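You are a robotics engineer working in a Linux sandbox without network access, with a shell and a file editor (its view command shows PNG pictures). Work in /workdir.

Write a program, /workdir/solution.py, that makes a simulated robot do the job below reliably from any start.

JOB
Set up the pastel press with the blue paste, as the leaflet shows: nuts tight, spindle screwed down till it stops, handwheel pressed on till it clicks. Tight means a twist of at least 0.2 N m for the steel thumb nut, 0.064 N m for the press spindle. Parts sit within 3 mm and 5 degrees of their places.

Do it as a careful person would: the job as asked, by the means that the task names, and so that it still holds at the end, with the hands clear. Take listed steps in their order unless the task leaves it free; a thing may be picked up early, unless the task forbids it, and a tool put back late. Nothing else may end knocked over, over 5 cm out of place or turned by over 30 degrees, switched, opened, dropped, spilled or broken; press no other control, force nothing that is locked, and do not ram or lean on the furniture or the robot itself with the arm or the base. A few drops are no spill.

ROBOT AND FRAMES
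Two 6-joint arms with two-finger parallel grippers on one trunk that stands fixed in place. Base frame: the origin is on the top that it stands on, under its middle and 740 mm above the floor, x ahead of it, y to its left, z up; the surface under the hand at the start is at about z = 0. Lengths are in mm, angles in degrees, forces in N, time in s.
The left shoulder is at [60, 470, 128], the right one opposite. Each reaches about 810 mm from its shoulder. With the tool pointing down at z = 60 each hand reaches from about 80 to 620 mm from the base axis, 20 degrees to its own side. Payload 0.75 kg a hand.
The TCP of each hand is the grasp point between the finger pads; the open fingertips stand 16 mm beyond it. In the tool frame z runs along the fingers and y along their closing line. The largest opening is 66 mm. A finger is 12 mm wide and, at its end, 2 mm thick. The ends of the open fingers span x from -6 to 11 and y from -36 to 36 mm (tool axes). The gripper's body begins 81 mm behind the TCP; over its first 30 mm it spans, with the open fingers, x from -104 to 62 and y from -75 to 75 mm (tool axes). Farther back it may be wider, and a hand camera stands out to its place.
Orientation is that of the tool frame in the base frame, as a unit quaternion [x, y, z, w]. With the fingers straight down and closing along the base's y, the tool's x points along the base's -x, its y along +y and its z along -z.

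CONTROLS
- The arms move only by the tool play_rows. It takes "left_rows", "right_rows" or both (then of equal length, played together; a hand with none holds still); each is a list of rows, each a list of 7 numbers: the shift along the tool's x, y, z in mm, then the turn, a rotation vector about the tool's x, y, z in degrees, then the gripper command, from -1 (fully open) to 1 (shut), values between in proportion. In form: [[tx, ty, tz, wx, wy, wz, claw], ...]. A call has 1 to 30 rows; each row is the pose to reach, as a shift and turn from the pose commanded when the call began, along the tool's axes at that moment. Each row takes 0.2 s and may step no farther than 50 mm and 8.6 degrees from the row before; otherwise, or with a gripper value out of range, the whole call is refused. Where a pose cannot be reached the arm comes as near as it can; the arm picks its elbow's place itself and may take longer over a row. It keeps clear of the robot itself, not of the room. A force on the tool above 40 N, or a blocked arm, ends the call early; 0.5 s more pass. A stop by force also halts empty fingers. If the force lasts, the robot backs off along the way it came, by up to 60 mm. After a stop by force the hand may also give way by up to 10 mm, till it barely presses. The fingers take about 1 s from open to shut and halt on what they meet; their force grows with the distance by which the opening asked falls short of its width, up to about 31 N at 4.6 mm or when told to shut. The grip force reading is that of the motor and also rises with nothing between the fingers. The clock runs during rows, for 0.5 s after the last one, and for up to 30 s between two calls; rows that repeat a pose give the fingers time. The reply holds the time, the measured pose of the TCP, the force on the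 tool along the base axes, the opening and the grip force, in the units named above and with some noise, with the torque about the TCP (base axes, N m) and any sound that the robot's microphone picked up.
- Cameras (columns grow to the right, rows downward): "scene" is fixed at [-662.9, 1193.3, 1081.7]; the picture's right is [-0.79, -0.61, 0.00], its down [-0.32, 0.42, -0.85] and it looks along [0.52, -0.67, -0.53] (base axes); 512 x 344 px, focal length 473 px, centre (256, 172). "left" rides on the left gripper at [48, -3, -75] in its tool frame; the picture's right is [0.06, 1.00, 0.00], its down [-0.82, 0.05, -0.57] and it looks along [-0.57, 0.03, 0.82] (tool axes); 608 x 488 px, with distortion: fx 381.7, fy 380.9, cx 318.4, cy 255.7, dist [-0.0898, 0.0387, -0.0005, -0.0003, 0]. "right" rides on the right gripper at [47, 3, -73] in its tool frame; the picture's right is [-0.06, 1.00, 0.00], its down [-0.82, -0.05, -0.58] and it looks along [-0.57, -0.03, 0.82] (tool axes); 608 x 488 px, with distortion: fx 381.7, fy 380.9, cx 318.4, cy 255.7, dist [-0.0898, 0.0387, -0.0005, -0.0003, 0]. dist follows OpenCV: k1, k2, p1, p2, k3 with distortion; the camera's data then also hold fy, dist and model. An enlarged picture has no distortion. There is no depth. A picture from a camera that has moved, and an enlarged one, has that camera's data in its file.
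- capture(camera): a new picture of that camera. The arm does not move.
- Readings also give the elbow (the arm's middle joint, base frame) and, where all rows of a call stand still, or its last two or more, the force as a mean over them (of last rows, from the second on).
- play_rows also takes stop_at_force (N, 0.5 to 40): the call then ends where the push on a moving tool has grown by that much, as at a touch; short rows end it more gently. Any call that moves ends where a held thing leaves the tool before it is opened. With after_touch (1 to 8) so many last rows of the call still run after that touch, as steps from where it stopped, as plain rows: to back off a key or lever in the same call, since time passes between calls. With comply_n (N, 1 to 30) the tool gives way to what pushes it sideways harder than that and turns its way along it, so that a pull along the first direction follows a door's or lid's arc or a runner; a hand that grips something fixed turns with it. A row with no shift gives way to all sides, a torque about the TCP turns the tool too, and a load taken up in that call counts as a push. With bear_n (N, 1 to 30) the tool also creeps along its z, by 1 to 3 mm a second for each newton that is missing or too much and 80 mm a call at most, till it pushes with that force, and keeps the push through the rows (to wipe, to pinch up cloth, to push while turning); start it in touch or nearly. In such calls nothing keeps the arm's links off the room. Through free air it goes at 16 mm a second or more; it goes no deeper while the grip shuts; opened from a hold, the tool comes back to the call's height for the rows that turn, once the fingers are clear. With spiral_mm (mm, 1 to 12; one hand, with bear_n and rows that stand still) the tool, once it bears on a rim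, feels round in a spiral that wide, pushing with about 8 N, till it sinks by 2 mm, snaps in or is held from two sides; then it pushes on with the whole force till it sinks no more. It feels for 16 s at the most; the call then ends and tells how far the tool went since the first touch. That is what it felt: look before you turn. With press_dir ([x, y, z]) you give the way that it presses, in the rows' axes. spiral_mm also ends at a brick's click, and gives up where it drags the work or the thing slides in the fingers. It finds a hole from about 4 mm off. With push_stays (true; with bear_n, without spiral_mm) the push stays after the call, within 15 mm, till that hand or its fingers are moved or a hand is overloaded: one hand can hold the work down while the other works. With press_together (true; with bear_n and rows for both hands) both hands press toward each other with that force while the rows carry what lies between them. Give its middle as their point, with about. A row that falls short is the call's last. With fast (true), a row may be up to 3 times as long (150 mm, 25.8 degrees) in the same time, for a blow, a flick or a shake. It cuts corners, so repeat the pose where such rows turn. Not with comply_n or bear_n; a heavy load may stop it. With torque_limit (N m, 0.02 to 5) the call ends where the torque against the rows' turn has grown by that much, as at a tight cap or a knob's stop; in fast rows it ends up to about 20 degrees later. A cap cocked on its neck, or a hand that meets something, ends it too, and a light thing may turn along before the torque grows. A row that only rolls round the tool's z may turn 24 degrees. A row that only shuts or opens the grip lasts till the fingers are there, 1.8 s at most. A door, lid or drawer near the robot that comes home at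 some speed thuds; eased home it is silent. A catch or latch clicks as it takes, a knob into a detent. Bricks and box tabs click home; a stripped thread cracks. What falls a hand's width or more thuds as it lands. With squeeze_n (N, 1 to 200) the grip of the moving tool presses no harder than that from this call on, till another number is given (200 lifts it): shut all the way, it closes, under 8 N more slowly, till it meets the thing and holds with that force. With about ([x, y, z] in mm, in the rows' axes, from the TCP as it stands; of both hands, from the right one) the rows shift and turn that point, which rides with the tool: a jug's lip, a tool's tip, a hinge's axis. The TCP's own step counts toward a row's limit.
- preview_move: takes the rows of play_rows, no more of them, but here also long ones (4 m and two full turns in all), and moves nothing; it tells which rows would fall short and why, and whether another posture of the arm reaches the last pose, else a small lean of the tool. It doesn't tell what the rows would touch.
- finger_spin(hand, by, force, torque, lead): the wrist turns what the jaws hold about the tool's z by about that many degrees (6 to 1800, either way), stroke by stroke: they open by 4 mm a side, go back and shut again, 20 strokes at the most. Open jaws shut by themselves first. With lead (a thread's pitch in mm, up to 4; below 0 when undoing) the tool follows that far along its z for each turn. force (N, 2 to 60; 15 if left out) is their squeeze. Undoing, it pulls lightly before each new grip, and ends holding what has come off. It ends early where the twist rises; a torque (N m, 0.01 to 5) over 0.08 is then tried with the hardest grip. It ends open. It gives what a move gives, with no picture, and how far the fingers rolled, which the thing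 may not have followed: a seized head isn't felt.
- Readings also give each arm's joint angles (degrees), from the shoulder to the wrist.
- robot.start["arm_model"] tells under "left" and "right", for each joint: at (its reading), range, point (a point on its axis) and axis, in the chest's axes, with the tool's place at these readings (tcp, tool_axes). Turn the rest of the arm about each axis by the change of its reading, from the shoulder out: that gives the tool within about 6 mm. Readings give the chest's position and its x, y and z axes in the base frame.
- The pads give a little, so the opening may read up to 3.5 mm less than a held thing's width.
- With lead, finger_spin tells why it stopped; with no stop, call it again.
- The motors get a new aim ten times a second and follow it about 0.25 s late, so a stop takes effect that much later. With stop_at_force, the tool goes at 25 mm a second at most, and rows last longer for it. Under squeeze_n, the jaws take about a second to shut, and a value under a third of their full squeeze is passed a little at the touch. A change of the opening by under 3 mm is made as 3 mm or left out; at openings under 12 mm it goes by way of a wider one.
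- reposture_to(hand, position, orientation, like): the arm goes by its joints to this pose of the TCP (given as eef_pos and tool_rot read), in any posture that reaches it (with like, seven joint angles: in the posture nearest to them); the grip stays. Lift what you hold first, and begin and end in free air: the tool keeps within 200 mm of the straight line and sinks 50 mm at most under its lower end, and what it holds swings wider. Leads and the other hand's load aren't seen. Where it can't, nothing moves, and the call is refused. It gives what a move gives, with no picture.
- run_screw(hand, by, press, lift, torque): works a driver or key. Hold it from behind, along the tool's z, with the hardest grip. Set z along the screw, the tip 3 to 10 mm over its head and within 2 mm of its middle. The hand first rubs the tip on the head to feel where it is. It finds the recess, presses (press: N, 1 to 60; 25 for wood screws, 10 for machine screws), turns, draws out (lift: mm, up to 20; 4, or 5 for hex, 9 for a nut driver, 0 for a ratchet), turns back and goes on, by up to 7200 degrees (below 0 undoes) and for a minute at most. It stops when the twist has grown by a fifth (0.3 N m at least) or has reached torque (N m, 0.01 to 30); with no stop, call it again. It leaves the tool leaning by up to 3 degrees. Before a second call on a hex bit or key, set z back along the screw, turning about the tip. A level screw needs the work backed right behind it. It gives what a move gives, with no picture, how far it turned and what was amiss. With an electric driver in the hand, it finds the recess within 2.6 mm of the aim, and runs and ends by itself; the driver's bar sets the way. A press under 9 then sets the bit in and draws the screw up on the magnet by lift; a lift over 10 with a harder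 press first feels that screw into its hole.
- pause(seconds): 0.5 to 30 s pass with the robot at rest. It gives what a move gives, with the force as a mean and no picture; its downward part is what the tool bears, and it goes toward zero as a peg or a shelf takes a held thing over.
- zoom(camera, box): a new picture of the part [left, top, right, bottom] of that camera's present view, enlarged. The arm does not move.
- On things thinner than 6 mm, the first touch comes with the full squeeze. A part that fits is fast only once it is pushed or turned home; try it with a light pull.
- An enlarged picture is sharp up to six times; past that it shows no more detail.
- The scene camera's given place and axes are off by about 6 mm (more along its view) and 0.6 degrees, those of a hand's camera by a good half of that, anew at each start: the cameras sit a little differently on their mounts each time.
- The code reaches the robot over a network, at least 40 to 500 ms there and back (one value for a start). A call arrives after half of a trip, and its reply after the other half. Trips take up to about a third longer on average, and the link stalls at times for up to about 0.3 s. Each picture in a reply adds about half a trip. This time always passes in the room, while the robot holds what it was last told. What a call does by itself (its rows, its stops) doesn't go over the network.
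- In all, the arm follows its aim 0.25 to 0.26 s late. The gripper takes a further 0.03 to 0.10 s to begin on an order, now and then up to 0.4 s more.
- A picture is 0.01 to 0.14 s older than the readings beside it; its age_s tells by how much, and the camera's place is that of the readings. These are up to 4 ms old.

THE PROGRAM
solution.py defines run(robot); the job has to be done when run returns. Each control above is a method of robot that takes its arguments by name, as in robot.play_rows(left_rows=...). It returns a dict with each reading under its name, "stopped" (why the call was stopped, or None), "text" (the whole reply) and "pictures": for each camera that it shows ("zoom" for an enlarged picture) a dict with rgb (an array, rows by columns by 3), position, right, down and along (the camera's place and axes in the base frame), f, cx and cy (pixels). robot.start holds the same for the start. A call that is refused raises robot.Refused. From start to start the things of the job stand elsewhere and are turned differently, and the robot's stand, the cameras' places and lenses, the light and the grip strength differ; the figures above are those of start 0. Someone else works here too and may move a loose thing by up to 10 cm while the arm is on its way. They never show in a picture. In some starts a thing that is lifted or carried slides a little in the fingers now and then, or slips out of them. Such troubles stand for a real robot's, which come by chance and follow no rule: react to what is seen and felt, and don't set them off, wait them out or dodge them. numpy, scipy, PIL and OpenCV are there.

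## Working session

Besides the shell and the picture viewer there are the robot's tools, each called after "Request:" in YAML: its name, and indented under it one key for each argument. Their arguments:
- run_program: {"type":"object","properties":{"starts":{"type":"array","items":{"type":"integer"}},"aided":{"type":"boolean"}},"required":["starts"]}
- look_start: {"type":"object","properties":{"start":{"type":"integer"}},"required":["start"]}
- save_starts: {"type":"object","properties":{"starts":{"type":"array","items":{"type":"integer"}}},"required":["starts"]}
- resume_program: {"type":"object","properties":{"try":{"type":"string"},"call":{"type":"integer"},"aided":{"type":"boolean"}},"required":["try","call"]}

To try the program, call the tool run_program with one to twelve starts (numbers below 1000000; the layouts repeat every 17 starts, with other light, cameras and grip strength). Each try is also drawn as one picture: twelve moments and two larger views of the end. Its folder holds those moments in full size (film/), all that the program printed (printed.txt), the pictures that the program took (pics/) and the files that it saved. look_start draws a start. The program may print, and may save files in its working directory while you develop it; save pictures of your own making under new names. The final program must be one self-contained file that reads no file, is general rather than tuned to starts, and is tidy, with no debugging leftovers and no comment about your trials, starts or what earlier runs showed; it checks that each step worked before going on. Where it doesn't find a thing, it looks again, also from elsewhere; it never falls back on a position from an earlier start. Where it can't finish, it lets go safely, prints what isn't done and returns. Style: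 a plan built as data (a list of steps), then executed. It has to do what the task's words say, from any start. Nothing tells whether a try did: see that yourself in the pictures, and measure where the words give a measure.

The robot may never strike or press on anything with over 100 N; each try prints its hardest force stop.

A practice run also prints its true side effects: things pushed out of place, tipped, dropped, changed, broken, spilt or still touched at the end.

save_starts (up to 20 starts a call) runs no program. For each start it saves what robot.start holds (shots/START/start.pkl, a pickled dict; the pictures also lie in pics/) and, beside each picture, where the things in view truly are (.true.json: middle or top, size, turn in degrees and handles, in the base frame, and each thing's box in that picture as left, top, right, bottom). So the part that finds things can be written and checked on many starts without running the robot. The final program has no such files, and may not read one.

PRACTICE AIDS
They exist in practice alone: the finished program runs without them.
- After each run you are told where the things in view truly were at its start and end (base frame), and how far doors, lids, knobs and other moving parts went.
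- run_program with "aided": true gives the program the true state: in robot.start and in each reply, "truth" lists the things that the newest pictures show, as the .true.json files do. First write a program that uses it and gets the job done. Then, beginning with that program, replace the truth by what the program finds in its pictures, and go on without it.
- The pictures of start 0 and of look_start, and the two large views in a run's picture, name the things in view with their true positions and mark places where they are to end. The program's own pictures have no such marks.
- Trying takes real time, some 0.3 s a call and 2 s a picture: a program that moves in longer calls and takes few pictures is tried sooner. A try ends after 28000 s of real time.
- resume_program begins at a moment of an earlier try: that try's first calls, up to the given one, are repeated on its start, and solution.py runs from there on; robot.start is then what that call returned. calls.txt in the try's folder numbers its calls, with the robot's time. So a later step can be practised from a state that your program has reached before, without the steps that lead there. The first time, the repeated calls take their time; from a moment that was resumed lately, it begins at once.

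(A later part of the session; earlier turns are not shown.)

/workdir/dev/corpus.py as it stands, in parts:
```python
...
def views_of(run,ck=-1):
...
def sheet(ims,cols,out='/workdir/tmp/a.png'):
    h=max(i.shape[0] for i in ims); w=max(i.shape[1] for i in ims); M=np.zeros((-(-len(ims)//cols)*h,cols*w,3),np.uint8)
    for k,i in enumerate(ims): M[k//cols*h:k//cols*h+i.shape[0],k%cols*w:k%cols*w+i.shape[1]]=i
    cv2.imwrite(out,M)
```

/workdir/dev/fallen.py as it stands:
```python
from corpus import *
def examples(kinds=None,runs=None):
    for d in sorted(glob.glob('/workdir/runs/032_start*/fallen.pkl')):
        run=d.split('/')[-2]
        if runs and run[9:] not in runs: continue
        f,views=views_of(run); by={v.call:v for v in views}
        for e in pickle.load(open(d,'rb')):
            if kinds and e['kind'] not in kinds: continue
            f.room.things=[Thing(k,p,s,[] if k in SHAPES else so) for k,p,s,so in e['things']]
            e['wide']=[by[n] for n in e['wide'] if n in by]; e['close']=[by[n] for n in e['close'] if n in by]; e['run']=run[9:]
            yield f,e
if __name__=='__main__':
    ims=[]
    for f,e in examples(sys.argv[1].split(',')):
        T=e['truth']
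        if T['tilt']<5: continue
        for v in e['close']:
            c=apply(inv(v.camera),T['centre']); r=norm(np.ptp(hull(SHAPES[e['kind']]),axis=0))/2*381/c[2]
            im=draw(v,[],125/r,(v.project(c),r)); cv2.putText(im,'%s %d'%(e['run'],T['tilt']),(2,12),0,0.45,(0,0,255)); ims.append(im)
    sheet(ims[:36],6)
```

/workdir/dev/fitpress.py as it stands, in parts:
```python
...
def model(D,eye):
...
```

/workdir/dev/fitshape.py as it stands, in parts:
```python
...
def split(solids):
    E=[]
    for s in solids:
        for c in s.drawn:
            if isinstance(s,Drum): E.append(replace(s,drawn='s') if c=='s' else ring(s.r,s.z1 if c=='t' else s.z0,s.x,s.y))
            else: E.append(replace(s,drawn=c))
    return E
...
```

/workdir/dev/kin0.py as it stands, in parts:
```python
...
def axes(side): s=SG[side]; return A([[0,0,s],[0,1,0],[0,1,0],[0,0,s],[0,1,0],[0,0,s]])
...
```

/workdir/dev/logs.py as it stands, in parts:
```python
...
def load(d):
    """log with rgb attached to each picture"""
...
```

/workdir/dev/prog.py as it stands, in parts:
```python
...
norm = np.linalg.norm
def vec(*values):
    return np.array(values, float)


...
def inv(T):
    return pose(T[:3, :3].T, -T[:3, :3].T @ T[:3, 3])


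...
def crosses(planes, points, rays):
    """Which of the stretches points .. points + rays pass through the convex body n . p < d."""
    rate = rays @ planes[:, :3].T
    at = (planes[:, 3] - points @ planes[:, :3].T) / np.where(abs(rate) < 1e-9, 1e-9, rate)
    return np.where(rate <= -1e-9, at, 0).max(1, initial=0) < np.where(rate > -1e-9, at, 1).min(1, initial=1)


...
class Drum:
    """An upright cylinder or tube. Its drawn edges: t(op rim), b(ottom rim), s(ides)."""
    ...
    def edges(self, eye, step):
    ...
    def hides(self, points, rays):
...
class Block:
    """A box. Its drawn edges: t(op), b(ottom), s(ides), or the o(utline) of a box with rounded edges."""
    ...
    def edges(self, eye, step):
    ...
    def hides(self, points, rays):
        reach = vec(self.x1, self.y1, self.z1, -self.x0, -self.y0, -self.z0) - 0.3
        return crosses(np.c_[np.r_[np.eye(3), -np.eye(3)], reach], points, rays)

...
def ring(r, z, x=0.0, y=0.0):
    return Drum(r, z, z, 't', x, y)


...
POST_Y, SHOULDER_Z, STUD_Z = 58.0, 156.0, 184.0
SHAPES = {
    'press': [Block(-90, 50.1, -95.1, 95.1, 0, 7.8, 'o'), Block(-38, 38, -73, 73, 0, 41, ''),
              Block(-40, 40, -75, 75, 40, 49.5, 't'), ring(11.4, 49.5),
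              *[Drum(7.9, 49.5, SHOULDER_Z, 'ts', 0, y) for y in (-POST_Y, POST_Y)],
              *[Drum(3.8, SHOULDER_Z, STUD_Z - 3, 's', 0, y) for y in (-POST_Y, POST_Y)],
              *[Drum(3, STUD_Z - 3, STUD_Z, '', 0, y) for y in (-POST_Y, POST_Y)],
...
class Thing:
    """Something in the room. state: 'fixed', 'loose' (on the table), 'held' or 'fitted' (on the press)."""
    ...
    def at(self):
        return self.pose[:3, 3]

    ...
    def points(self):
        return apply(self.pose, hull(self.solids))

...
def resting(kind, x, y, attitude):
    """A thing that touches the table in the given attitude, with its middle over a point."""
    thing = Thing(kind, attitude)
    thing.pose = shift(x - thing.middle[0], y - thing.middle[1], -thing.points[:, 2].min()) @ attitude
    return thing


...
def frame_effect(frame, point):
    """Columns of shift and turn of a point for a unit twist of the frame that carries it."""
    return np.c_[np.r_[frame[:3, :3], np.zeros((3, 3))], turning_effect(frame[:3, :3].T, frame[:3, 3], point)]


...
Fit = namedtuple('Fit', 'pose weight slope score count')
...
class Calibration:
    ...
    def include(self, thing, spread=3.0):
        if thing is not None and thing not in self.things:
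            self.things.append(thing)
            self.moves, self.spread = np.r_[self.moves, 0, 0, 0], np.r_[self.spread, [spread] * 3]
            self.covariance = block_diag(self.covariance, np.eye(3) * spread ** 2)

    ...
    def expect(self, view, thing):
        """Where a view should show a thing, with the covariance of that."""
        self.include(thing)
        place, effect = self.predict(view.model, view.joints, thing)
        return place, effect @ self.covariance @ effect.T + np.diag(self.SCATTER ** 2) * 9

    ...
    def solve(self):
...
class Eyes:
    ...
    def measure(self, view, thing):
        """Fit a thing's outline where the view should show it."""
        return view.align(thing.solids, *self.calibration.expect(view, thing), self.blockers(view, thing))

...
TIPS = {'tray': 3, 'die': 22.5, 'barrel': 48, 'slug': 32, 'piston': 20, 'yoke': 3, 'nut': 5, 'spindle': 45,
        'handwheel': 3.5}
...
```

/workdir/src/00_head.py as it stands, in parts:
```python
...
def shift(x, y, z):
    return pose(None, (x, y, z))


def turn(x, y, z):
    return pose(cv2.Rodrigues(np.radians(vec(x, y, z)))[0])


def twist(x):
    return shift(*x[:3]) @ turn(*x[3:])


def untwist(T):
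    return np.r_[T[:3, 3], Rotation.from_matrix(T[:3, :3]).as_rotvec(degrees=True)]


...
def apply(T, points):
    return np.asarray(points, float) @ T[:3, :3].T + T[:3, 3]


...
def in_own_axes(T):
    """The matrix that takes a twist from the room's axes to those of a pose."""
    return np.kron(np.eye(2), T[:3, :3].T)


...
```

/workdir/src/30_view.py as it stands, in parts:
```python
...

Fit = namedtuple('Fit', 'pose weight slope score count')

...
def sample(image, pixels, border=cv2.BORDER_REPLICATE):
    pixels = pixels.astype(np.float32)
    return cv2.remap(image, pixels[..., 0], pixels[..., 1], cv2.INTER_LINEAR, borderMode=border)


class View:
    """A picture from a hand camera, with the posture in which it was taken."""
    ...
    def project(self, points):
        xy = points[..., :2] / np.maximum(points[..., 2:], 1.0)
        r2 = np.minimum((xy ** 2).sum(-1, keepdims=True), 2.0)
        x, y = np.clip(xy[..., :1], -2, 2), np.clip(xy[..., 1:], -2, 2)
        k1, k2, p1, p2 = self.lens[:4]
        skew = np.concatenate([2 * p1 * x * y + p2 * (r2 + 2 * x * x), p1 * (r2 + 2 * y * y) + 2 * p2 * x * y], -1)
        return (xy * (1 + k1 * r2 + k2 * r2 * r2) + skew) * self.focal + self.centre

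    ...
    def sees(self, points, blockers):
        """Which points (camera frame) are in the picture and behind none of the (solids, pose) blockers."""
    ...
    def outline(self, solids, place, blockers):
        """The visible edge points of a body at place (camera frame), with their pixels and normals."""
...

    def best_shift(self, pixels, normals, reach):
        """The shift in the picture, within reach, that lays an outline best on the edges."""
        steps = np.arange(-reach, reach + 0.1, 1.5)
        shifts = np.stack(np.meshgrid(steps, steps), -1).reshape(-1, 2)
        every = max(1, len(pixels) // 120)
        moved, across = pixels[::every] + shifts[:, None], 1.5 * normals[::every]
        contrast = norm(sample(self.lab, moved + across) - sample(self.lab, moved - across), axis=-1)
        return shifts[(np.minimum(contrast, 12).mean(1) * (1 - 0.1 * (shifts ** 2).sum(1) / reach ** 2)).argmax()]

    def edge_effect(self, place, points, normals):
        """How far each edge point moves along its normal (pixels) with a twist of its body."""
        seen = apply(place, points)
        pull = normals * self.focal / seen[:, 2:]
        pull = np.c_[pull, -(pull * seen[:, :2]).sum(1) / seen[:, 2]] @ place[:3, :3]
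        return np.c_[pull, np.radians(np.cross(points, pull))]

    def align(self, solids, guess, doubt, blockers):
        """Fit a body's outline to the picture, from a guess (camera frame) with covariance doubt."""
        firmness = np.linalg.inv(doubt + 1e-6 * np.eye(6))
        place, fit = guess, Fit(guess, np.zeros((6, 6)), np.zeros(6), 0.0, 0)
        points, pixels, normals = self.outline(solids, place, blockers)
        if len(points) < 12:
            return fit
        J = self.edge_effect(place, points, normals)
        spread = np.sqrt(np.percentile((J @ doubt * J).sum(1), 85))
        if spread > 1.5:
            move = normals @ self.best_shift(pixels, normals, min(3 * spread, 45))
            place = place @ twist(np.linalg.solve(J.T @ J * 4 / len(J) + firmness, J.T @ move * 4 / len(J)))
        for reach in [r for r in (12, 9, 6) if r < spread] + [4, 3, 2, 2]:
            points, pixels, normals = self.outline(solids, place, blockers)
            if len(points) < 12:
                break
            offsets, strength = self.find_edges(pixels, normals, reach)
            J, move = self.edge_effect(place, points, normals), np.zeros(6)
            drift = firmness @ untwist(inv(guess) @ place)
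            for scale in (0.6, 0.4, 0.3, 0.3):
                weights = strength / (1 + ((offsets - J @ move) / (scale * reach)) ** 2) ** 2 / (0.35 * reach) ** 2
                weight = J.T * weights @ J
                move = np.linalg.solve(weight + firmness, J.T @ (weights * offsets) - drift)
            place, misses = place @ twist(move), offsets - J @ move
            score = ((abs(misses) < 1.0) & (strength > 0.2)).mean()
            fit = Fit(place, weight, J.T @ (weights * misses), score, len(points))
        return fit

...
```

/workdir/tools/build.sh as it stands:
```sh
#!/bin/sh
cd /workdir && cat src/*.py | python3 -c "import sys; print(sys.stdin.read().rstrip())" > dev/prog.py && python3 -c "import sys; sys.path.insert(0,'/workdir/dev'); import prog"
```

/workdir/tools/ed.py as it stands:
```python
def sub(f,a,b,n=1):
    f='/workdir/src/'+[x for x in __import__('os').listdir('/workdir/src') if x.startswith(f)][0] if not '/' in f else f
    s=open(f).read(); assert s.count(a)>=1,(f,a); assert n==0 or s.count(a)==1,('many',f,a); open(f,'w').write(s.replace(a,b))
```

View /workdir/tmp/a.png

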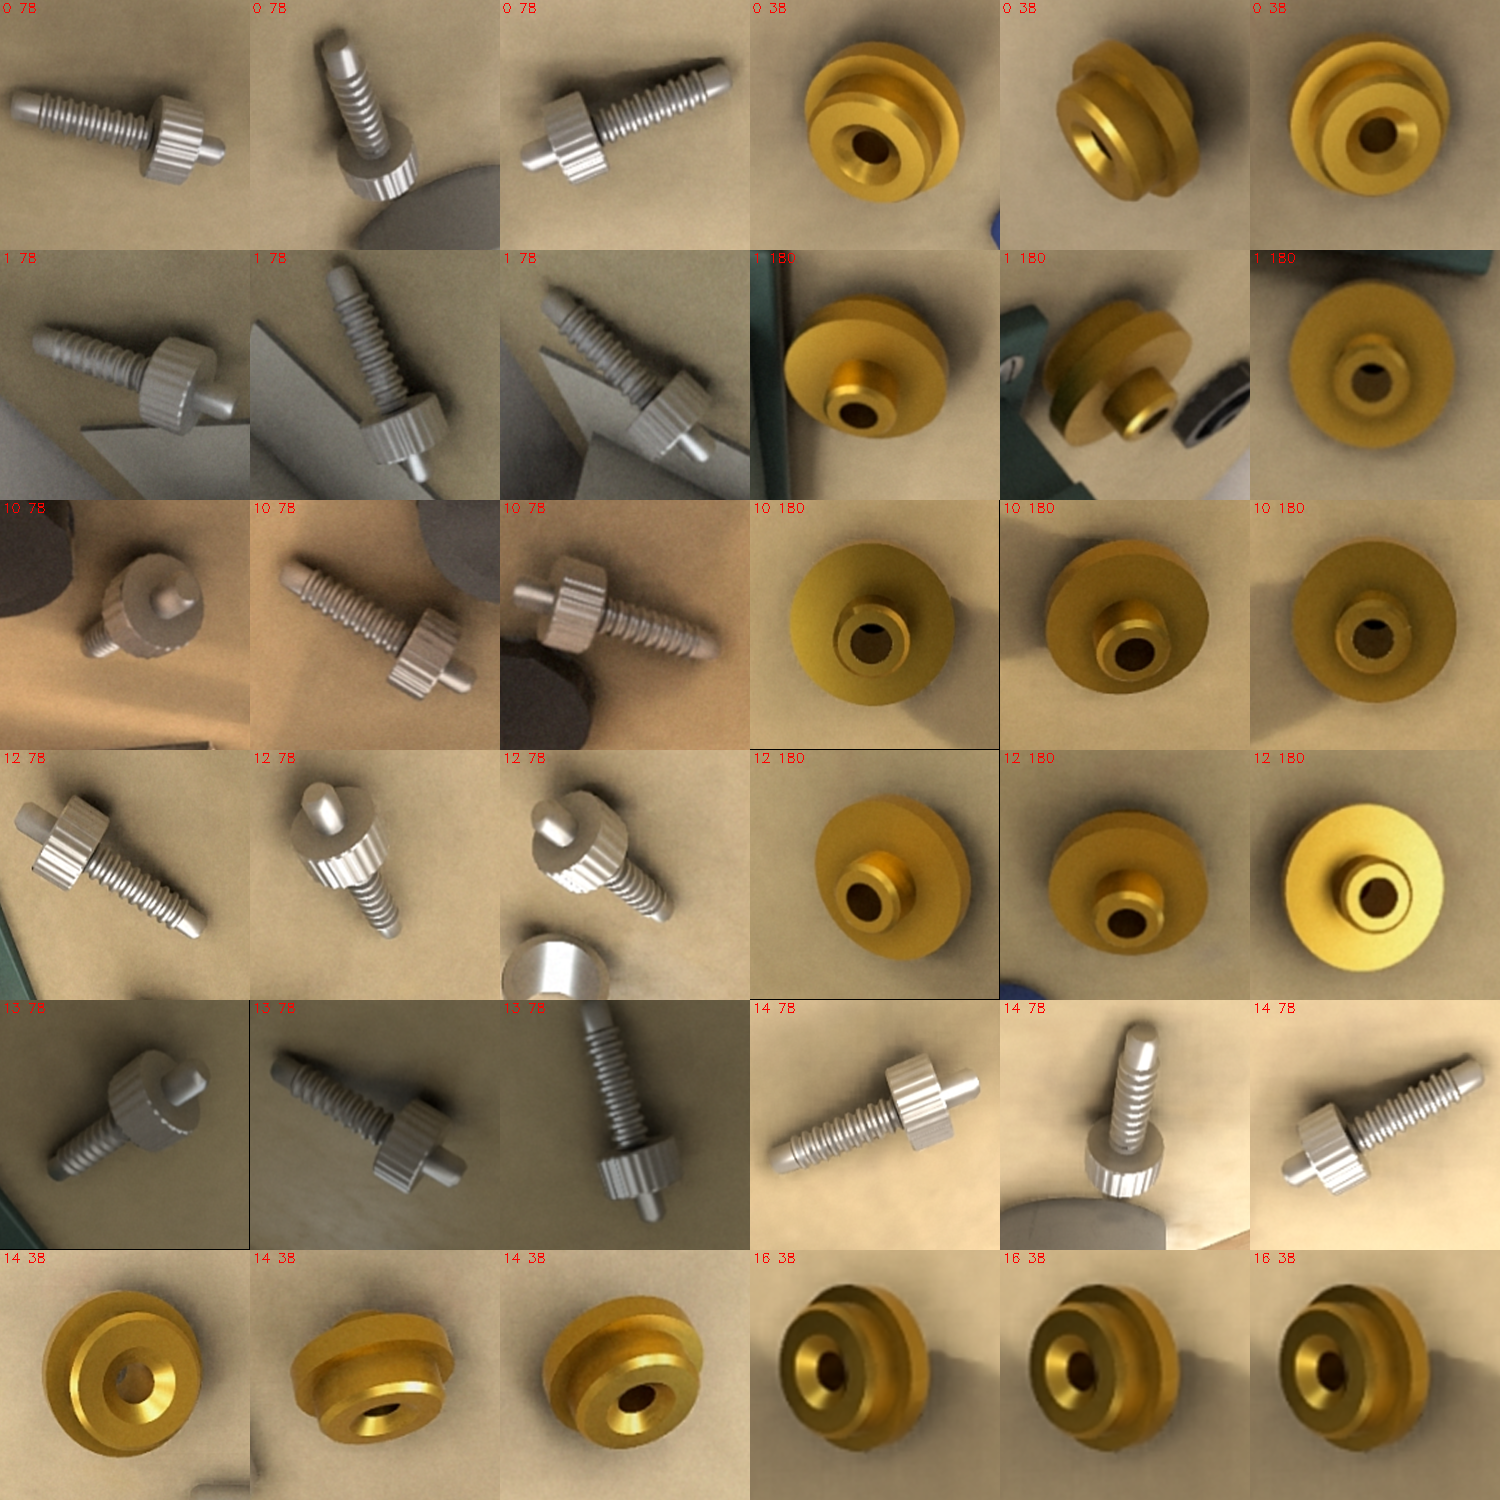

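```bash
cd /workdir/dev && sed -i "s/        for v in e\['close'\]:/        for v in e['close'][:int(sys.argv[2])]:/; s/125\/r/94\/r/; s/sheet(ims\[:36\],6)/sheet(ims[:64],8)/" fallen.py && rm -f ../tmp/a.png && python3 fallen.py nut,handwheel,tray,yoke,slug 2
```

```text
(no output)
```

View /workdir/tmp/a.png

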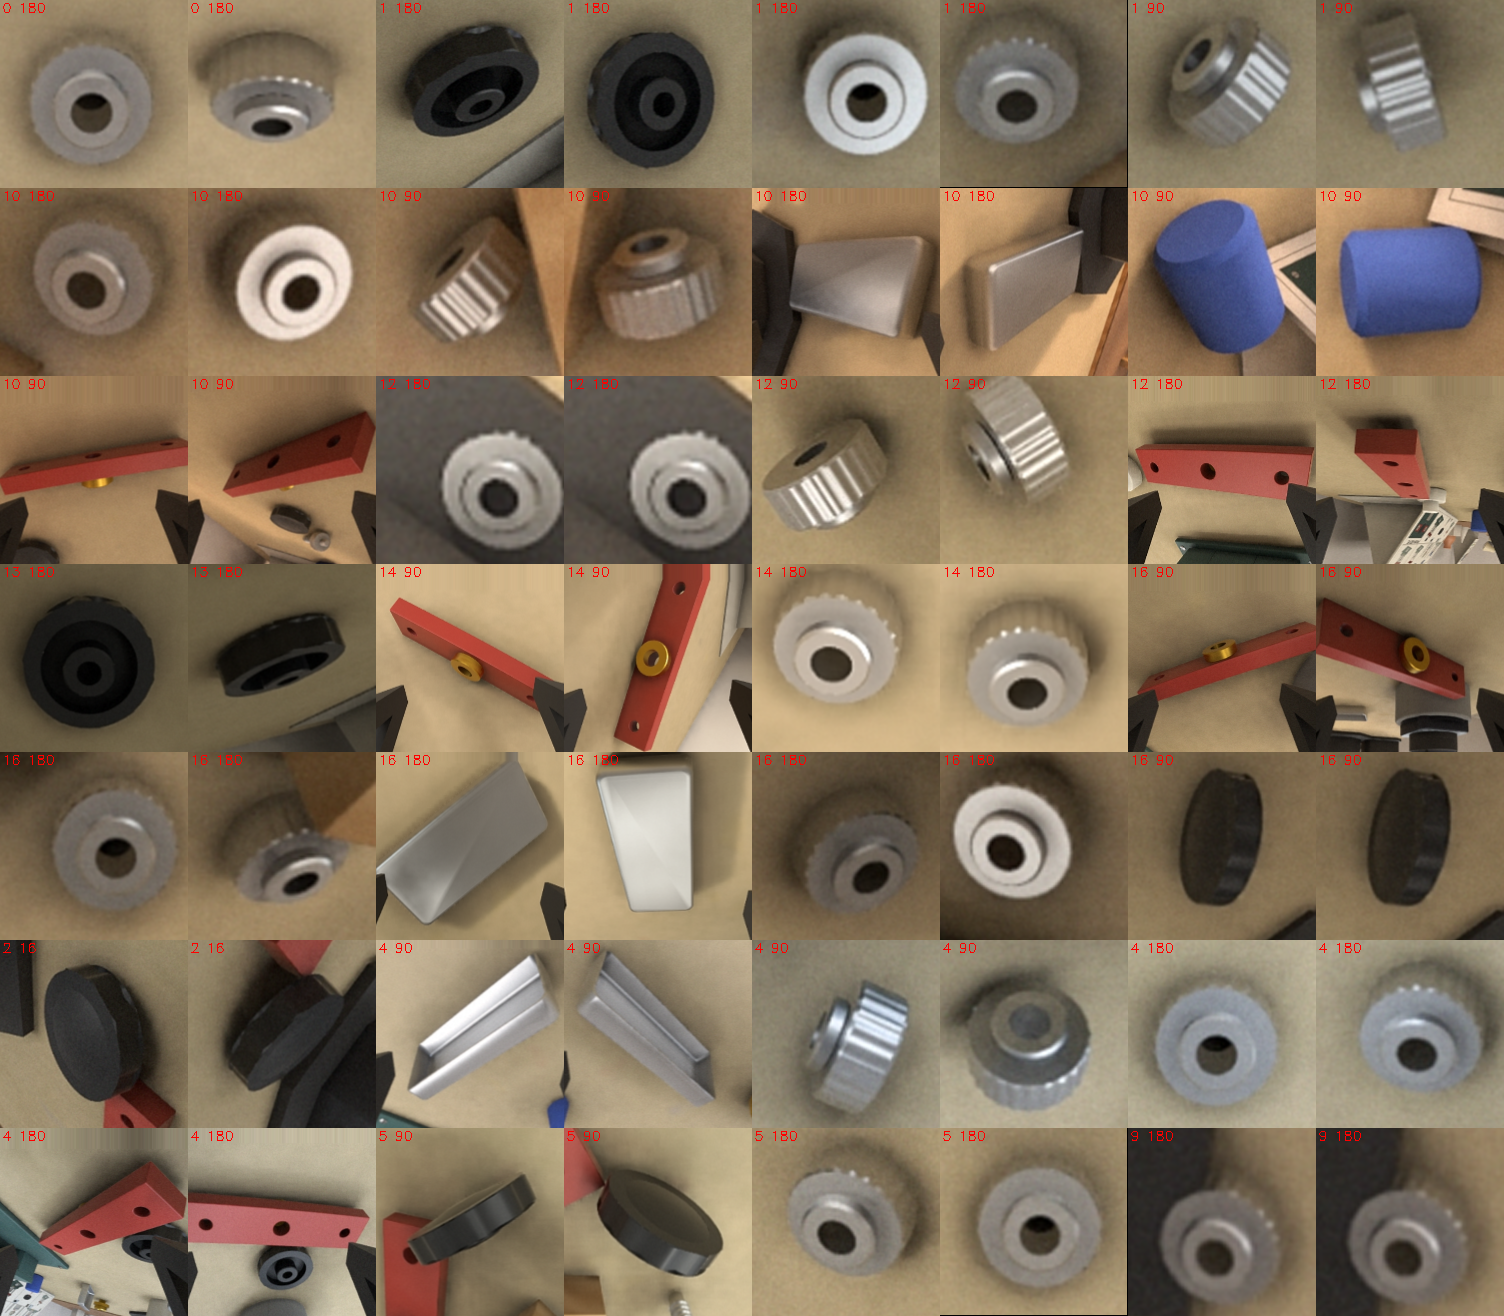

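```bash
cd /workdir && python3 - <<'E'
import sys; sys.path.insert(0,'tools')
from ed import sub
sub('40','''        """Where a view should show a thing, with the covariance of that."""
        self.include(thing)
''','''        """Where a view should show a thing, with the covariance of that."""
''')
sub('60','''    def measure(self, view, thing):
        """Fit a thing's outline where the view should show it."""
        return view.align(thing.solids, *self.calibration.expect(view, thing), self.blockers(view, thing))

    def sight(self, view, thing, least=0.6):
        """Measure a thing and learn from that. Tells whether it was there."""
        fit = self.measure(view, thing)
''','''    def sight(self, view, thing, least=0.6):
        """Fit a thing's outline where the view should show it, and learn from that. Tells whether it was there."""
        self.calibration.include(thing)
        fit = view.align(thing.solids, *self.calibration.expect(view, thing), self.blockers(view, thing))
''')
sub('60','''    def locate(self, thing, others):''','''    def triangulate(self, thing, guess, spread, views, narrowings=(1, 0.2, 0)):
        """The pose of a thing on which some views agree, given a guess and its spread along and about the room's axes."""
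        trial = Thing(thing.kind, guess)
        effect = in_own_axes(guess) @ frame_effect(shift(*trial.middle), trial.at) * spread
        doubt = effect @ effect.T + 1e-4 * np.eye(6)
        settings = [(view, self.calibration.expect(view, trial)[1], self.blockers(view, thing)) for view in views]
        for narrowing in narrowings:
            normal, fits = np.linalg.inv(doubt), []
            pull = normal @ untwist(inv(trial.pose) @ guess)
            for view, blur, blockers in settings:
                place = inv(view.camera) @ trial.pose
                fits.append(fit := view.align(thing.solids, place, doubt * narrowing + blur, blockers))
                weight = fit.weight * fit.score ** 2 * 20 / max(fit.count, 20)
                weight = weight @ np.linalg.inv(np.eye(6) + blur @ weight)
                normal, pull = normal + weight, pull + weight @ untwist(inv(place) @ fit.pose)
            trial.pose = trial.pose @ twist(np.linalg.solve(normal, pull))
        count = sum(fit.count for fit in fits)
        return Fit(trial.pose, normal, pull, sum(fit.score * fit.count for fit in fits) / max(count, 25), count)

    def locate(self, thing, others):''')
E
sh tools/build.sh; cat > dev/rz.py <<'E'
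from fallen import *
def rzmap(kind,tiltwant,R,Z):
    rs=np.arange(2,R,0.2); zs=np.arange(*Z,0.2); M=np.zeros((len(zs),len(rs))); n=0; a=np.linspace(0,2*np.pi,48,endpoint=False)
    for f,e in examples([kind]):
        T=e['truth']
        if T['tilt']!=tiltwant: continue
        th=resting(kind,*T['centre'][:2],turn(0,tiltwant,0))
        fit=f.eyes.triangulate(th,th.pose,vec(2,2,.2,.1,.1,.1),e['close'])
        for v in e['close']:
            g=v.align(th.solids,inv(v.camera)@fit.pose,np.diag(vec(1,1,1,.1,.1,0)**2),f.eyes.blockers(v)[:1])
            if g.score<0.5: continue
            zz,rr,aa=np.meshgrid(zs,rs,a,indexing='ij')
            P=np.stack([rr*np.cos(aa),rr*np.sin(aa),zz],-1); t=np.stack([-np.sin(aa),np.cos(aa),0*aa],-1)
            u=v.project(apply(g.pose,P)); nn=(v.project(apply(g.pose,P+.1*t))-u)[...,::-1]*(1,-1); nn/=norm(nn,axis=-1,keepdims=True)
            u,nn=u.reshape(-1,48,2),nn.reshape(-1,48,2)
            c=norm(sample(v.lab,u+.6*nn)-sample(v.lab,u-.6*nn),axis=-1)
            M+=np.sqrt(np.minimum(c,12)).mean(1).reshape(M.shape); n+=1
    M/=n; from scipy.ndimage import maximum_filter
    pk=np.argwhere((M==maximum_filter(M,7))&(M>np.percentile(M,75)))
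    print(kind,n,[(round(rs[j],1).item(),round(zs[i],1).item(),round(M[i,j],2).item()) for i,j in sorted(pk,key=lambda p:-M[tuple(p)])[:8]])
    return cv2.applyColorMap(cv2.resize(((M-M.min())/np.ptp(M)*255).astype(np.uint8)[::-1],None,fx=3,fy=3),cv2.COLORMAP_JET)
SHAPES['die']+= [ring(5.3,0)]
SHAPES['nut']+= [ring(4.3,0),ring(7.5,0)]
sheet([rzmap('die',180,28,(-2,24)),rzmap('nut',180,16,(-2,17)),rzmap('handwheel',180,32,(-2,20)),rzmap('handwheel',0,32,(-2,20)),rzmap('nut',0,16,(-2,17)),rzmap('piston',0,24,(-2,34))],3)
E
cd dev && rm -f ../tmp/a.png && time python3 rz.py
```

```text
die 12 [(5.8, -0.2, 3.45), (25.0, 12.0, 3.01), (2.0, 14.6, 2.46), (11.0, 1.4, 2.46), (9.4, -0.0, 2.29), (11.6, 7.4, 2.01), (10.8, 12.2, 2.0), (8.0, 6.2, 1.99)]
nut 27 [(4.2, -0.0, 3.46), (13.2, 4.6, 2.73), (7.6, 1.4, 2.29), (2.4, 9.2, 2.28), (6.2, 4.6, 2.17), (8.6, 0.4, 2.04)]
handwheel 6 [(28.4, 4.0, 2.68), (5.2, -0.2, 2.67), (20.8, 3.8, 2.48), (11.0, 0.4, 2.35), (28.4, 15.8, 1.65), (31.4, 13.2, 1.47), (31.8, 14.4, 1.44), (29.0, 12.0, 1.44)]
handwheel 18 [(28.4, 16.2, 2.82), (28.4, 4.2, 1.66), (21.0, 16.0, 1.13), (24.4, 9.0, 0.96), (23.6, 7.8, 0.95), (22.6, 5.8, 0.94)]
nut 15 [(4.2, 15.2, 3.46), (13.0, 14.6, 2.56), (2.4, 7.8, 1.78), (13.2, 4.4, 1.58), (15.8, 4.0, 1.43), (15.8, 5.6, 1.42), (12.4, 0.2, 1.37)]
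piston 27 [(11.0, 31.2, 2.63), (10.2, 32.4, 2.46), (19.4, 17.0, 2.38), (20.0, 2.4, 2.07), (11.0, 17.0, 1.56), (21.8, 1.6, 1.47), (15.0, 26.4, 1.47), (11.4, 21.6, 1.44)]
real	1m8.442s
user	0m59.167s
sys	0m1.994s
```

View /workdir/tmp/a.png

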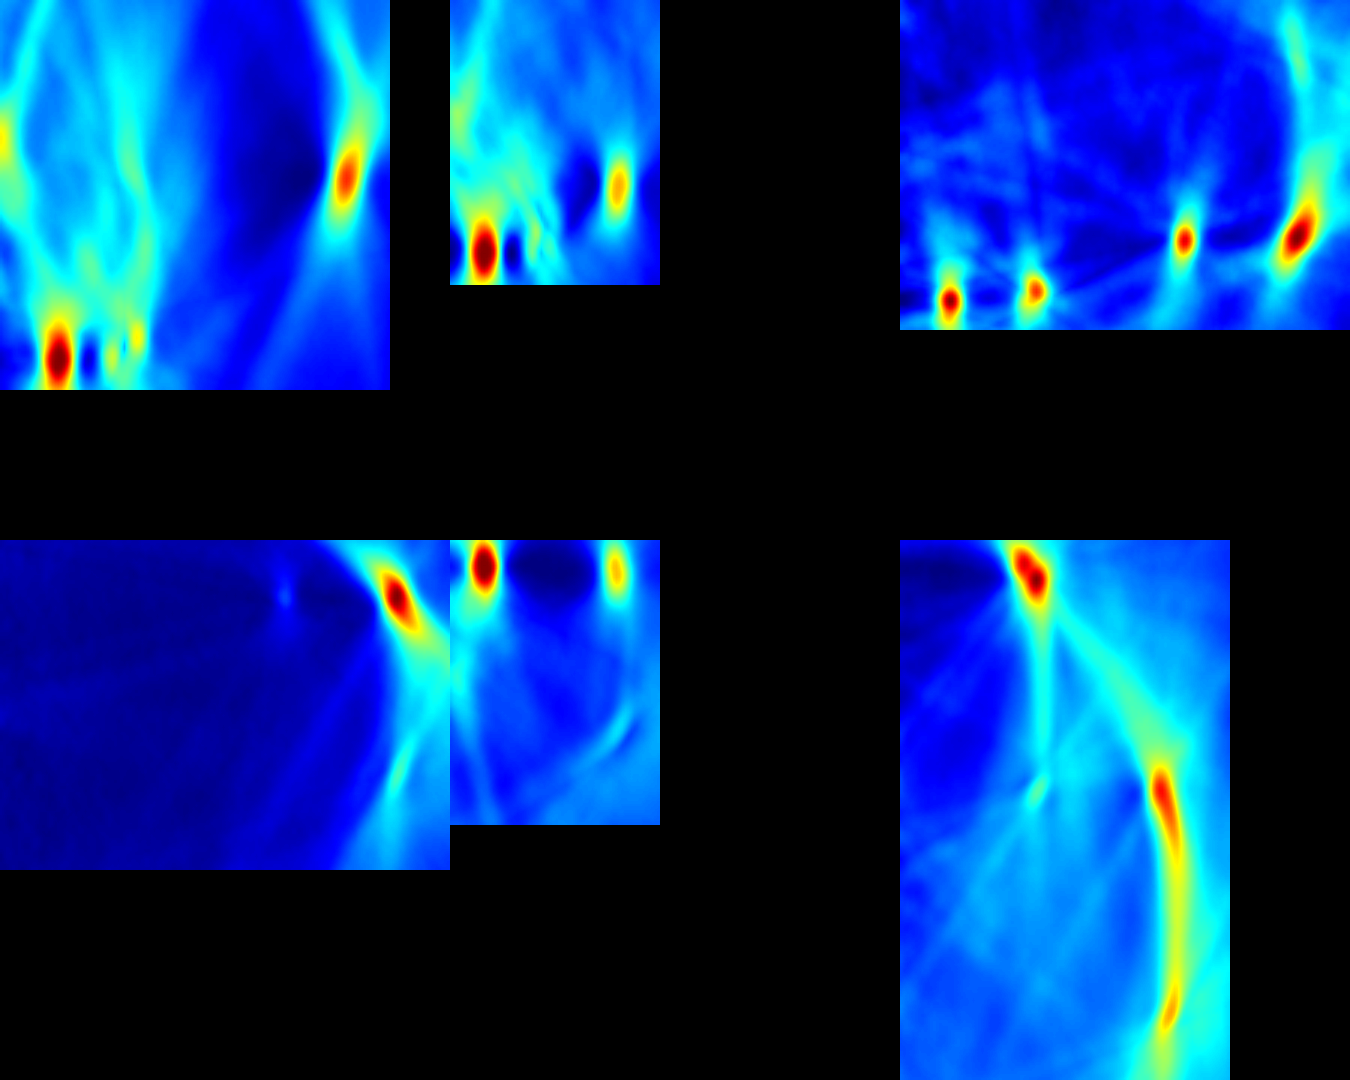

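```bash
cd /workdir && cat > dev/rz2.py <<'E'
from fallen import *
def lmap(tiltwant,axis,far):
    H=(55.1,25.5)[axis]; rs=np.arange(H-12,H+6,0.1); zs=np.arange(-3,19,0.1); M=np.zeros((len(zs),len(rs))); n=0; a=np.linspace(-1,1,24)*(18,45)[axis]
    for f,e in examples(['tray']):
        T=e['truth']
        if T['tilt']!=tiltwant: continue
        SHAPES['tray']=[Block(-55.1,55.1,-25.5,25.5,0,15.3,'t')] if not tiltwant else [Block(-54.5,54.5,-25,25,0.7,16,'tb')]
        th=resting('tray',*T['centre'][:2],turn(0,0,T['yaw']+90)@turn(tiltwant,0,0))
        fit=f.eyes.triangulate(th,th.pose,vec(1,1,.2,.1,.1,1),e['close'])
        for v in e['close']:
            g=v.align(th.solids,inv(v.camera)@fit.pose,np.diag(vec(1,1,1,.1,.1,.3)**2),f.eyes.blockers(v)[:1])
            if g.score<0.5: continue
            eye=inv(g.pose)[:3,3]
            for sg in (1,-1):
                if (eye[axis]*sg<H)!=far: continue
                zz,rr,aa=np.meshgrid(zs,rs,a,indexing='ij')
                P=np.stack([sg*rr,aa,zz] if axis==0 else [aa,sg*rr,zz],-1); t=np.eye(3)[1-axis]
                if v.sees(apply(g.pose,P[100,100]),f.eyes.blockers(v)[:1]).mean()<.9: continue
                u=v.project(apply(g.pose,P)); nn=(v.project(apply(g.pose,P+.1*t))-u)[...,::-1]*(1,-1); nn/=norm(nn,axis=-1,keepdims=True)
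                u,nn=u.reshape(len(zs),-1,2),nn.reshape(len(zs),-1,2)
                c=norm(sample(v.lab,u+.6*nn)-sample(v.lab,u-.6*nn),axis=-1)
                M+=np.sqrt(np.minimum(c,12)).reshape(*M.shape,-1).mean(2); n+=1
    M/=max(n,1); from scipy.ndimage import maximum_filter
    pk=np.argwhere((M==maximum_filter(M,13))&(M>np.percentile(M,75)))
    print(tiltwant,axis,far,n,[(round(rs[j],1).item(),round(zs[i],1).item(),round(M[i,j],2).item()) for i,j in sorted(pk,key=lambda p:-M[tuple(p)])[:6]])
    return cv2.applyColorMap(cv2.resize((M/3.5*255).astype(np.uint8)[::-1],None,fx=1.5,fy=1.5),cv2.COLORMAP_JET)
sheet([lmap(t,a,fa) for t in (0,180) for a in (0,1) for fa in (True,False)],4)
E
cd dev && rm -f ../tmp/a.png && time python3 rz2.py
```

```text
0 0 True 25 [(54.9, 15.6, 2.91), (53.7, 15.4, 2.54), (52.4, 2.4, 2.35), (51.1, 4.1, 2.27), (53.3, 0.2, 2.21), (53.3, -1.7, 2.14)]
0 0 False 8 [(55.0, 14.9, 3.05), (55.2, 15.8, 3.05), (55.6, 18.4, 2.97), (53.2, 13.3, 2.82), (53.1, 12.5, 2.82), (52.9, 10.5, 2.81)]
0 1 True 22 [(25.5, 15.3, 3.1), (24.2, 15.2, 3.01), (23.9, 17.0, 2.93), (22.3, 4.3, 2.42), (22.9, 2.5, 2.3), (25.6, -0.1, 2.2)]
0 1 False 14 [(25.4, 15.2, 3.12), (24.2, 14.9, 2.95), (25.8, 17.1, 2.94), (23.2, 12.3, 2.49), (25.2, 0.9, 2.39), (25.0, -1.2, 2.25)]
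180 0 True 7 [(54.0, -0.8, 2.83), (57.2, 6.4, 1.61), (56.3, 4.2, 1.6), (56.8, 5.4, 1.6), (59.0, 11.7, 1.44), (60.7, 12.9, 1.4)]
180 0 False 4 [(54.8, 0.1, 1.86), (54.1, 2.1, 1.82), (50.7, 3.2, 1.8), (52.5, -0.9, 1.79), (55.5, -3.0, 1.71), (49.8, 14.1, 1.68)]
180 1 True 8 [(24.9, 0.7, 2.57), (28.3, 9.5, 1.66), (25.6, 9.0, 1.47), (25.8, 11.0, 1.44), (26.0, 16.7, 1.28)]
180 1 False 4 [(24.7, 0.8, 2.86), (23.6, 3.2, 2.84), (25.1, -1.9, 2.72), (21.6, 3.5, 2.1), (22.9, 16.3, 1.69), (23.2, 14.6, 1.68)]
real	1m13.559s
user	1m7.406s
sys	0m2.388s
```

View /workdir/tmp/a.png

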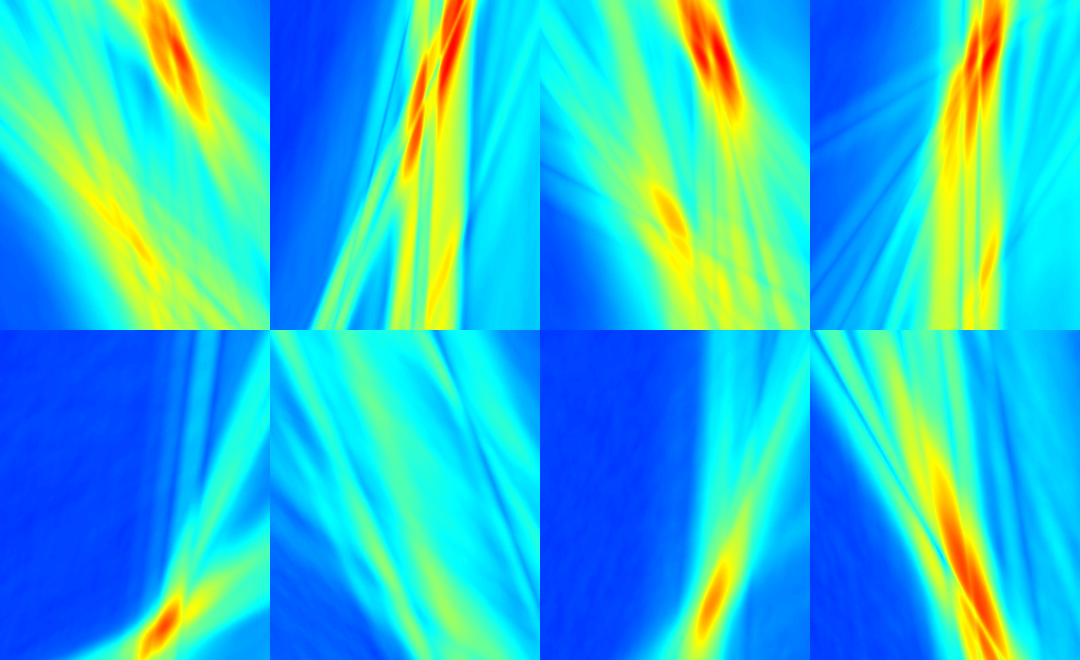

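```bash
cd /workdir && python3 - <<'E'
import sys; sys.path.insert(0,'tools')
from ed import sub
sub('10','''    z1: float
    drawn: str = 'tbs'

    def corners''','''    z1: float
    drawn: str = 'tbs'
    open_top: bool = False

    def corners''')
sub('10','''        reach = vec(self.x1, self.y1, self.z1, -self.x0, -self.y0, -self.z0) - 0.3
        return crosses(np.c_[np.r_[np.eye(3), -np.eye(3)], reach], points, rays)
''','''        planes = np.c_[np.r_[np.eye(3), -np.eye(3)], vec(self.x1, self.y1, self.z1, -self.x0, -self.y0, -self.z0) - 0.3]
        if self.open_top:
            mouth = Block(self.x0 + 2, self.x1 - 2, self.y0 + 2, self.y1 - 2, self.z1 - 0.7, self.z1)
            return crosses(planes, points, rays) & ~(crosses(planes, points, 0 * rays) & mouth.hides(points, rays))
        return crosses(planes, points, rays)
''')
sub('10',"""    'die': [Drum(10.85, 0, 12, 's'), Drum(25, 12, 20), Drum(19.8, 20, 30), Drum(18, 30, 32, 't'), ring(11, 32)],
""","""    'die': [Drum(25, 12, 20), Drum(10.9, 1.4, 12, 'bs'), Drum(9.4, 0, 1.4, ''), Drum(19.8, 20, 30),
            Drum(18, 30, 32, 't'), ring(11, 32), ring(5.8, 0)],
""")
sub('10',"ring(20.25, 70)]","ring(20.25, 70), ring(20.25, 0)]")
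sub('10',"Drum(16, 0, 46, 't')","Drum(16, 0, 46, 'tb')")
sub('10',"""ring(6.65, 22.2),
             ring(4.7, 14, -POST_Y), ring(4.7, 14, POST_Y)],""","""ring(6.65, 22.2), ring(6.65, 0),
             *[ring(4.7, z, x) for z in (0, 14) for x in (-POST_Y, POST_Y)]],""")
sub('10',"Drum(8, 0, 4.5, ''), Drum(12.93, 14, 15, 't'), ring(4.3, 15)]","Drum(8, 0.7, 4.5, 'b'), Drum(12.93, 14, 15, 't'), ring(4.3, 15), ring(4.2, 0)]")
sub('10',"Drum(12, 0, 18, '')]","Drum(11, 0.4, 18, 'b'), ring(20.8, 3.9), ring(5.2, 0)]")
sub('10',"{'tray': (180,), 'die': (40, 90, 117, 180)","{'tray': (90, 180), 'die': (38, 117, 180)")
sub('10',"'spindle': (79,)","'spindle': (78,)")
E
sh tools/build.sh; cat > dev/traytest.py <<'E'
from corpus import *
V={'A':[Block(-55.1,55.1,-25.5,25.5,0,15.3,'t')],
   'B':[Block(-55.1,55.1,-25.5,25.5,1.2,15.3,'t',True),Block(-52,52,-22.5,22.5,0,3.2,'t')],
   'C':[Block(-55.1,55.1,-25.5,25.5,1.2,15.3,'tb',True),Block(-52,52,-22.5,22.5,0,3.2,'t')]}
R={k:[] for k in V}; B={k:[] for k in V}
for d in sorted(glob.glob('/workdir/runs/031_*'))+sorted(glob.glob('/workdir/runs/028_*'))[:6]:
    try: f,views=views_of(d.split('/')[-1],0)
    except Exception as e: print(d,e); continue
    for v in [v for v in views if 66<v.call<125][:8]:
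        t=[t for t in v.things if t.kind=='tray' and t.tilt<2]
        if not t: continue
        t=t[0]; bl=[(v.fingers,inv(v.model.mount)),(SHAPES['press'],inv(v.camera)@v.things[0].pose)]; g=inv(v.camera)@t.pose
        if norm(g[:3,3])>230 or len(v.outline(V['A'],g,bl)[0])<60: continue
        for k,s in V.items():
            row=[]
            for dx in (-12,-8,-4,0,4,8,12):
                fit=v.align(s,g@shift(dx*np.sign(g[2,0]),0,0),np.diag(vec(3,3,1,.2,.2,3)**2),bl); e=untwist(inv(g)@fit.pose); row.append(abs(e[0])<2.5)
                if dx==0: B[k].append([fit.score,*e[:3]*(np.sign(g[2,0]),1,1)])
            R[k].append(row)
for k in V: print(k,len(R[k]),np.mean(R[k],0),'score pct',np.percentile(np.array(B[k])[:,0],(0,5,25,50)),'bias',np.median(B[k],0)[1:],np.percentile(np.abs(B[k]),90,axis=0)[1:])
E
cd dev; time python3 traytest.py
```

```text
A 132 [0.02 0.14 0.86 0.95 0.8  0.59 0.32] score pct [0.75 0.86 0.94 0.98] bias [0.14 0.08 0.22] [1.93 0.99 1.02]
B 132 [0.08 0.44 0.84 0.95 0.86 0.7  0.4 ] score pct [0.47 0.57 0.65 0.73] bias [0.21 0.09 0.3 ] [1.69 1.   1.11]
C 132 [0.08 0.43 0.87 0.95 0.71 0.55 0.33] score pct [0.47 0.57 0.66 0.73] bias [0.14 0.09 0.29] [1.61 1.01 1.11]
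real	3m28.988s
user	2m55.480s
sys	0m5.500s
```

```bash
cd /workdir && cp dev/prog.py dev/prog_old.py && python3 - <<'E'
import sys; sys.path.insert(0,'tools')
from ed import sub
s=open('src/30_view.py').read()
a=s.index('    def best_shift'); b=s.index('    def edge_effect')
sub('30',s[a:b],'''    def best_shift(self, points, normals, doubt, reach):
        """The likely shift of some edge points (camera frame), by up to reach pixels, that lays them best on edges."""
        steps = np.arange(-reach, reach + 0.1, 1.5)
        grid = np.stack(np.meshgrid(steps, steps), -1).reshape(-1, 2)
        effect = self.project(points.mean(0) + np.eye(3)) - self.project(points.mean(0))
        shifts = grid @ np.linalg.solve(effect.T @ doubt @ effect + 0.02 * np.eye(2), effect.T @ doubt)
        every = max(1, len(points) // 120)
        moved, across = self.project(points[::every] + shifts[:, None]), 1.5 * normals[::every]
        step = sample(self.lab, moved + across) - sample(self.lab, moved - across)
        contrast = np.minimum(norm(step, axis=-1), 12) + CHROMA * np.minimum(norm(step[..., 1:], axis=-1), 12)
        unlikely = (shifts @ np.linalg.inv(doubt + 0.01 * np.eye(3)) * shifts).sum(1)
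        return shifts[(contrast.mean(1) * (1 - UNLIKELY * unlikely)).argmax()]

''')
sub('30','''            move = normals @ self.best_shift(pixels, normals, min(3 * spread, 45))
            place = place @ twist(np.linalg.solve(J.T @ J * 4 / len(J) + firmness, J.T @ move * 4 / len(J)))
''','''            axes = place[:3, :3]
            move = self.best_shift(apply(place, points), normals, axes @ doubt[:3, :3] @ axes.T, min(3 * spread, 45))
            place = shift(*move) @ place
''')
sub('30',"Fit = namedtuple","CHROMA, UNLIKELY = 1, 0.01\nFit = namedtuple")
E
sh tools/build.sh; cat > dev/mkset.py <<'E'
"""a compact set of close views with true poses, for testing align"""
from corpus import *
out=[]
for d in sorted(glob.glob('/workdir/runs/031_*'))+sorted(glob.glob('/workdir/runs/028_*')):
    try: f,views=views_of(d.split('/')[-1],-1)
    except Exception as e: print(d,e); continue
    n={}
    for v in [v for v in views if 66<v.call<620]:
        back=inv(v.camera)
        for t in v.things[2:]:
            g=back@t.pose; key=t.kind,bool(t.held),t.at[2]>3
            if t.tilt>1 or norm(g[:3,3])>215 or n.get(key,0)>=(3 if t.kind=='tray' else 2) or abs(apply(inv(v.tool),t.at)[1])>15: continue
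            bl=[(v.fingers,inv(v.model.mount))]+[(o.kind,back@o.pose) for o in v.things if o is not t and norm(o.at-t.at)<(250 if o.kind=='press' else 110)]
            if len(v.outline(t.solids,g,[(SHAPES[s] if isinstance(s,str) else s,p) for s,p in bl])[0])<60: continue
            n[key]=n.get(key,0)+1; w=__import__('copy').copy(v); w.things=w.arm=None
            out.append((w,key,g,bl))
pickle.dump(out,open('/workdir/tmp/set.pkl','wb')); print(len(out))
E
cat > dev/aligntest.py <<'E'
from corpus import *
import prog, prog_old
from multiprocessing import Pool
S=pickle.load(open('/workdir/tmp/set.pkl','rb'))
def one(i):
    v,key,g,bl=S[i]; bl=[(SHAPES[s] if isinstance(s,str) else s,p) for s,p in bl]; rng=np.random.default_rng(i); offs=[turn(0,0,rng.uniform(0,360))[:3,0]*r for r in (0,4,8)]; out=[]
    if key[0]=='tray': offs[2]=vec(-8*np.sign(g[2,0]),1,0)
    for name,setup in VAR.items():
        setup(); row=[]
        for o in offs:
            fit=v.align(SHAPES[key[0]],g@shift(*o),np.diag(vec(3,3,1,.2,.2,3)**2),bl); e=untwist(inv(g)@fit.pose); row.append(norm(e[:2])<2.5)
            if not o.any(): sc=fit.score
        out.append(row+[sc])
    return out
new=View.align,View.best_shift
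def use(c,u): View.align,View.best_shift=new; prog.CHROMA,prog.UNLIKELY=c,u
def old(): View.align,View.best_shift=prog_old.View.align,prog_old.View.best_shift
VAR={'old':old,'c0':lambda:use(0,.01),'c1':lambda:use(1,.01),'c2 u.5':lambda:use(2,.005)}
if __name__=='__main__':
    cv2.setNumThreads(1)
    idx=[i for i in range(len(S)) if S[i][1][0]=='tray' or i%3==0]
    with Pool(2) as p: R=np.array(p.map(one,idx,8))
    print(list(VAR))
    for k in TIPS:
        m=np.array([S[i][1][0]==k for i in idx]); print('%9s'%k,m.sum(),*[np.r_[R[m,j,:3].mean(0),np.percentile(R[m,j,3],5)] for j in range(len(VAR))])
E
cd dev; export OMP_NUM_THREADS=1 OPENBLAS_NUM_THREADS=1; time python3 mkset.py; time python3 aligntest.py
```

```text
880
['old', 'c0', 'c1', 'c2 u.5']
     tray 165 [0.93 0.84 0.09 0.86] [0.96 0.97 0.61 0.86] [0.96 0.96 0.84 0.86] [0.96 0.96 0.87 0.86]
      die 33 [1.   1.   0.94 0.68] [1.   1.   0.97 0.68] [1.   1.   0.97 0.68] [1.   1.   0.97 0.68]
   barrel 37 [1.   1.   0.97 0.81] [1.   1.   1.   0.81] [1.   1.   1.   0.81] [1.   1.   1.   0.81]
     slug 25 [1.   1.   0.96 0.69] [1.   1.   1.   0.69] [1.   1.   0.96 0.69] [1.   1.   0.92 0.69]
   piston 31 [0.97 0.94 0.9  0.31] [0.97 0.94 0.94 0.32] [0.97 0.94 0.94 0.32] [0.97 0.94 0.94 0.32]
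     yoke 33 [1.   0.97 0.94 0.81] [1.   1.   1.   0.81] [1.   1.   1.   0.81] [1.   1.   1.   0.81]
      nut 37 [1.   1.   1.   0.81] [1.   1.   1.   0.81] [1.   1.   1.   0.81] [1.   1.   1.   0.81]
  spindle 20 [1.  1.  1.  0.8] [1.  1.  1.  0.8] [1.  1.  1.  0.8] [1.  1.  1.  0.8]
handwheel 21 [1.   1.   1.   0.78] [1.   1.   1.   0.78] [1.   1.   1.   0.78] [1.   1.   1.   0.78]
real	0m40.386s
user	0m31.247s
sys	0m0.775s

real	3m54.812s
user	6m49.801s
sys	0m19.950s
```

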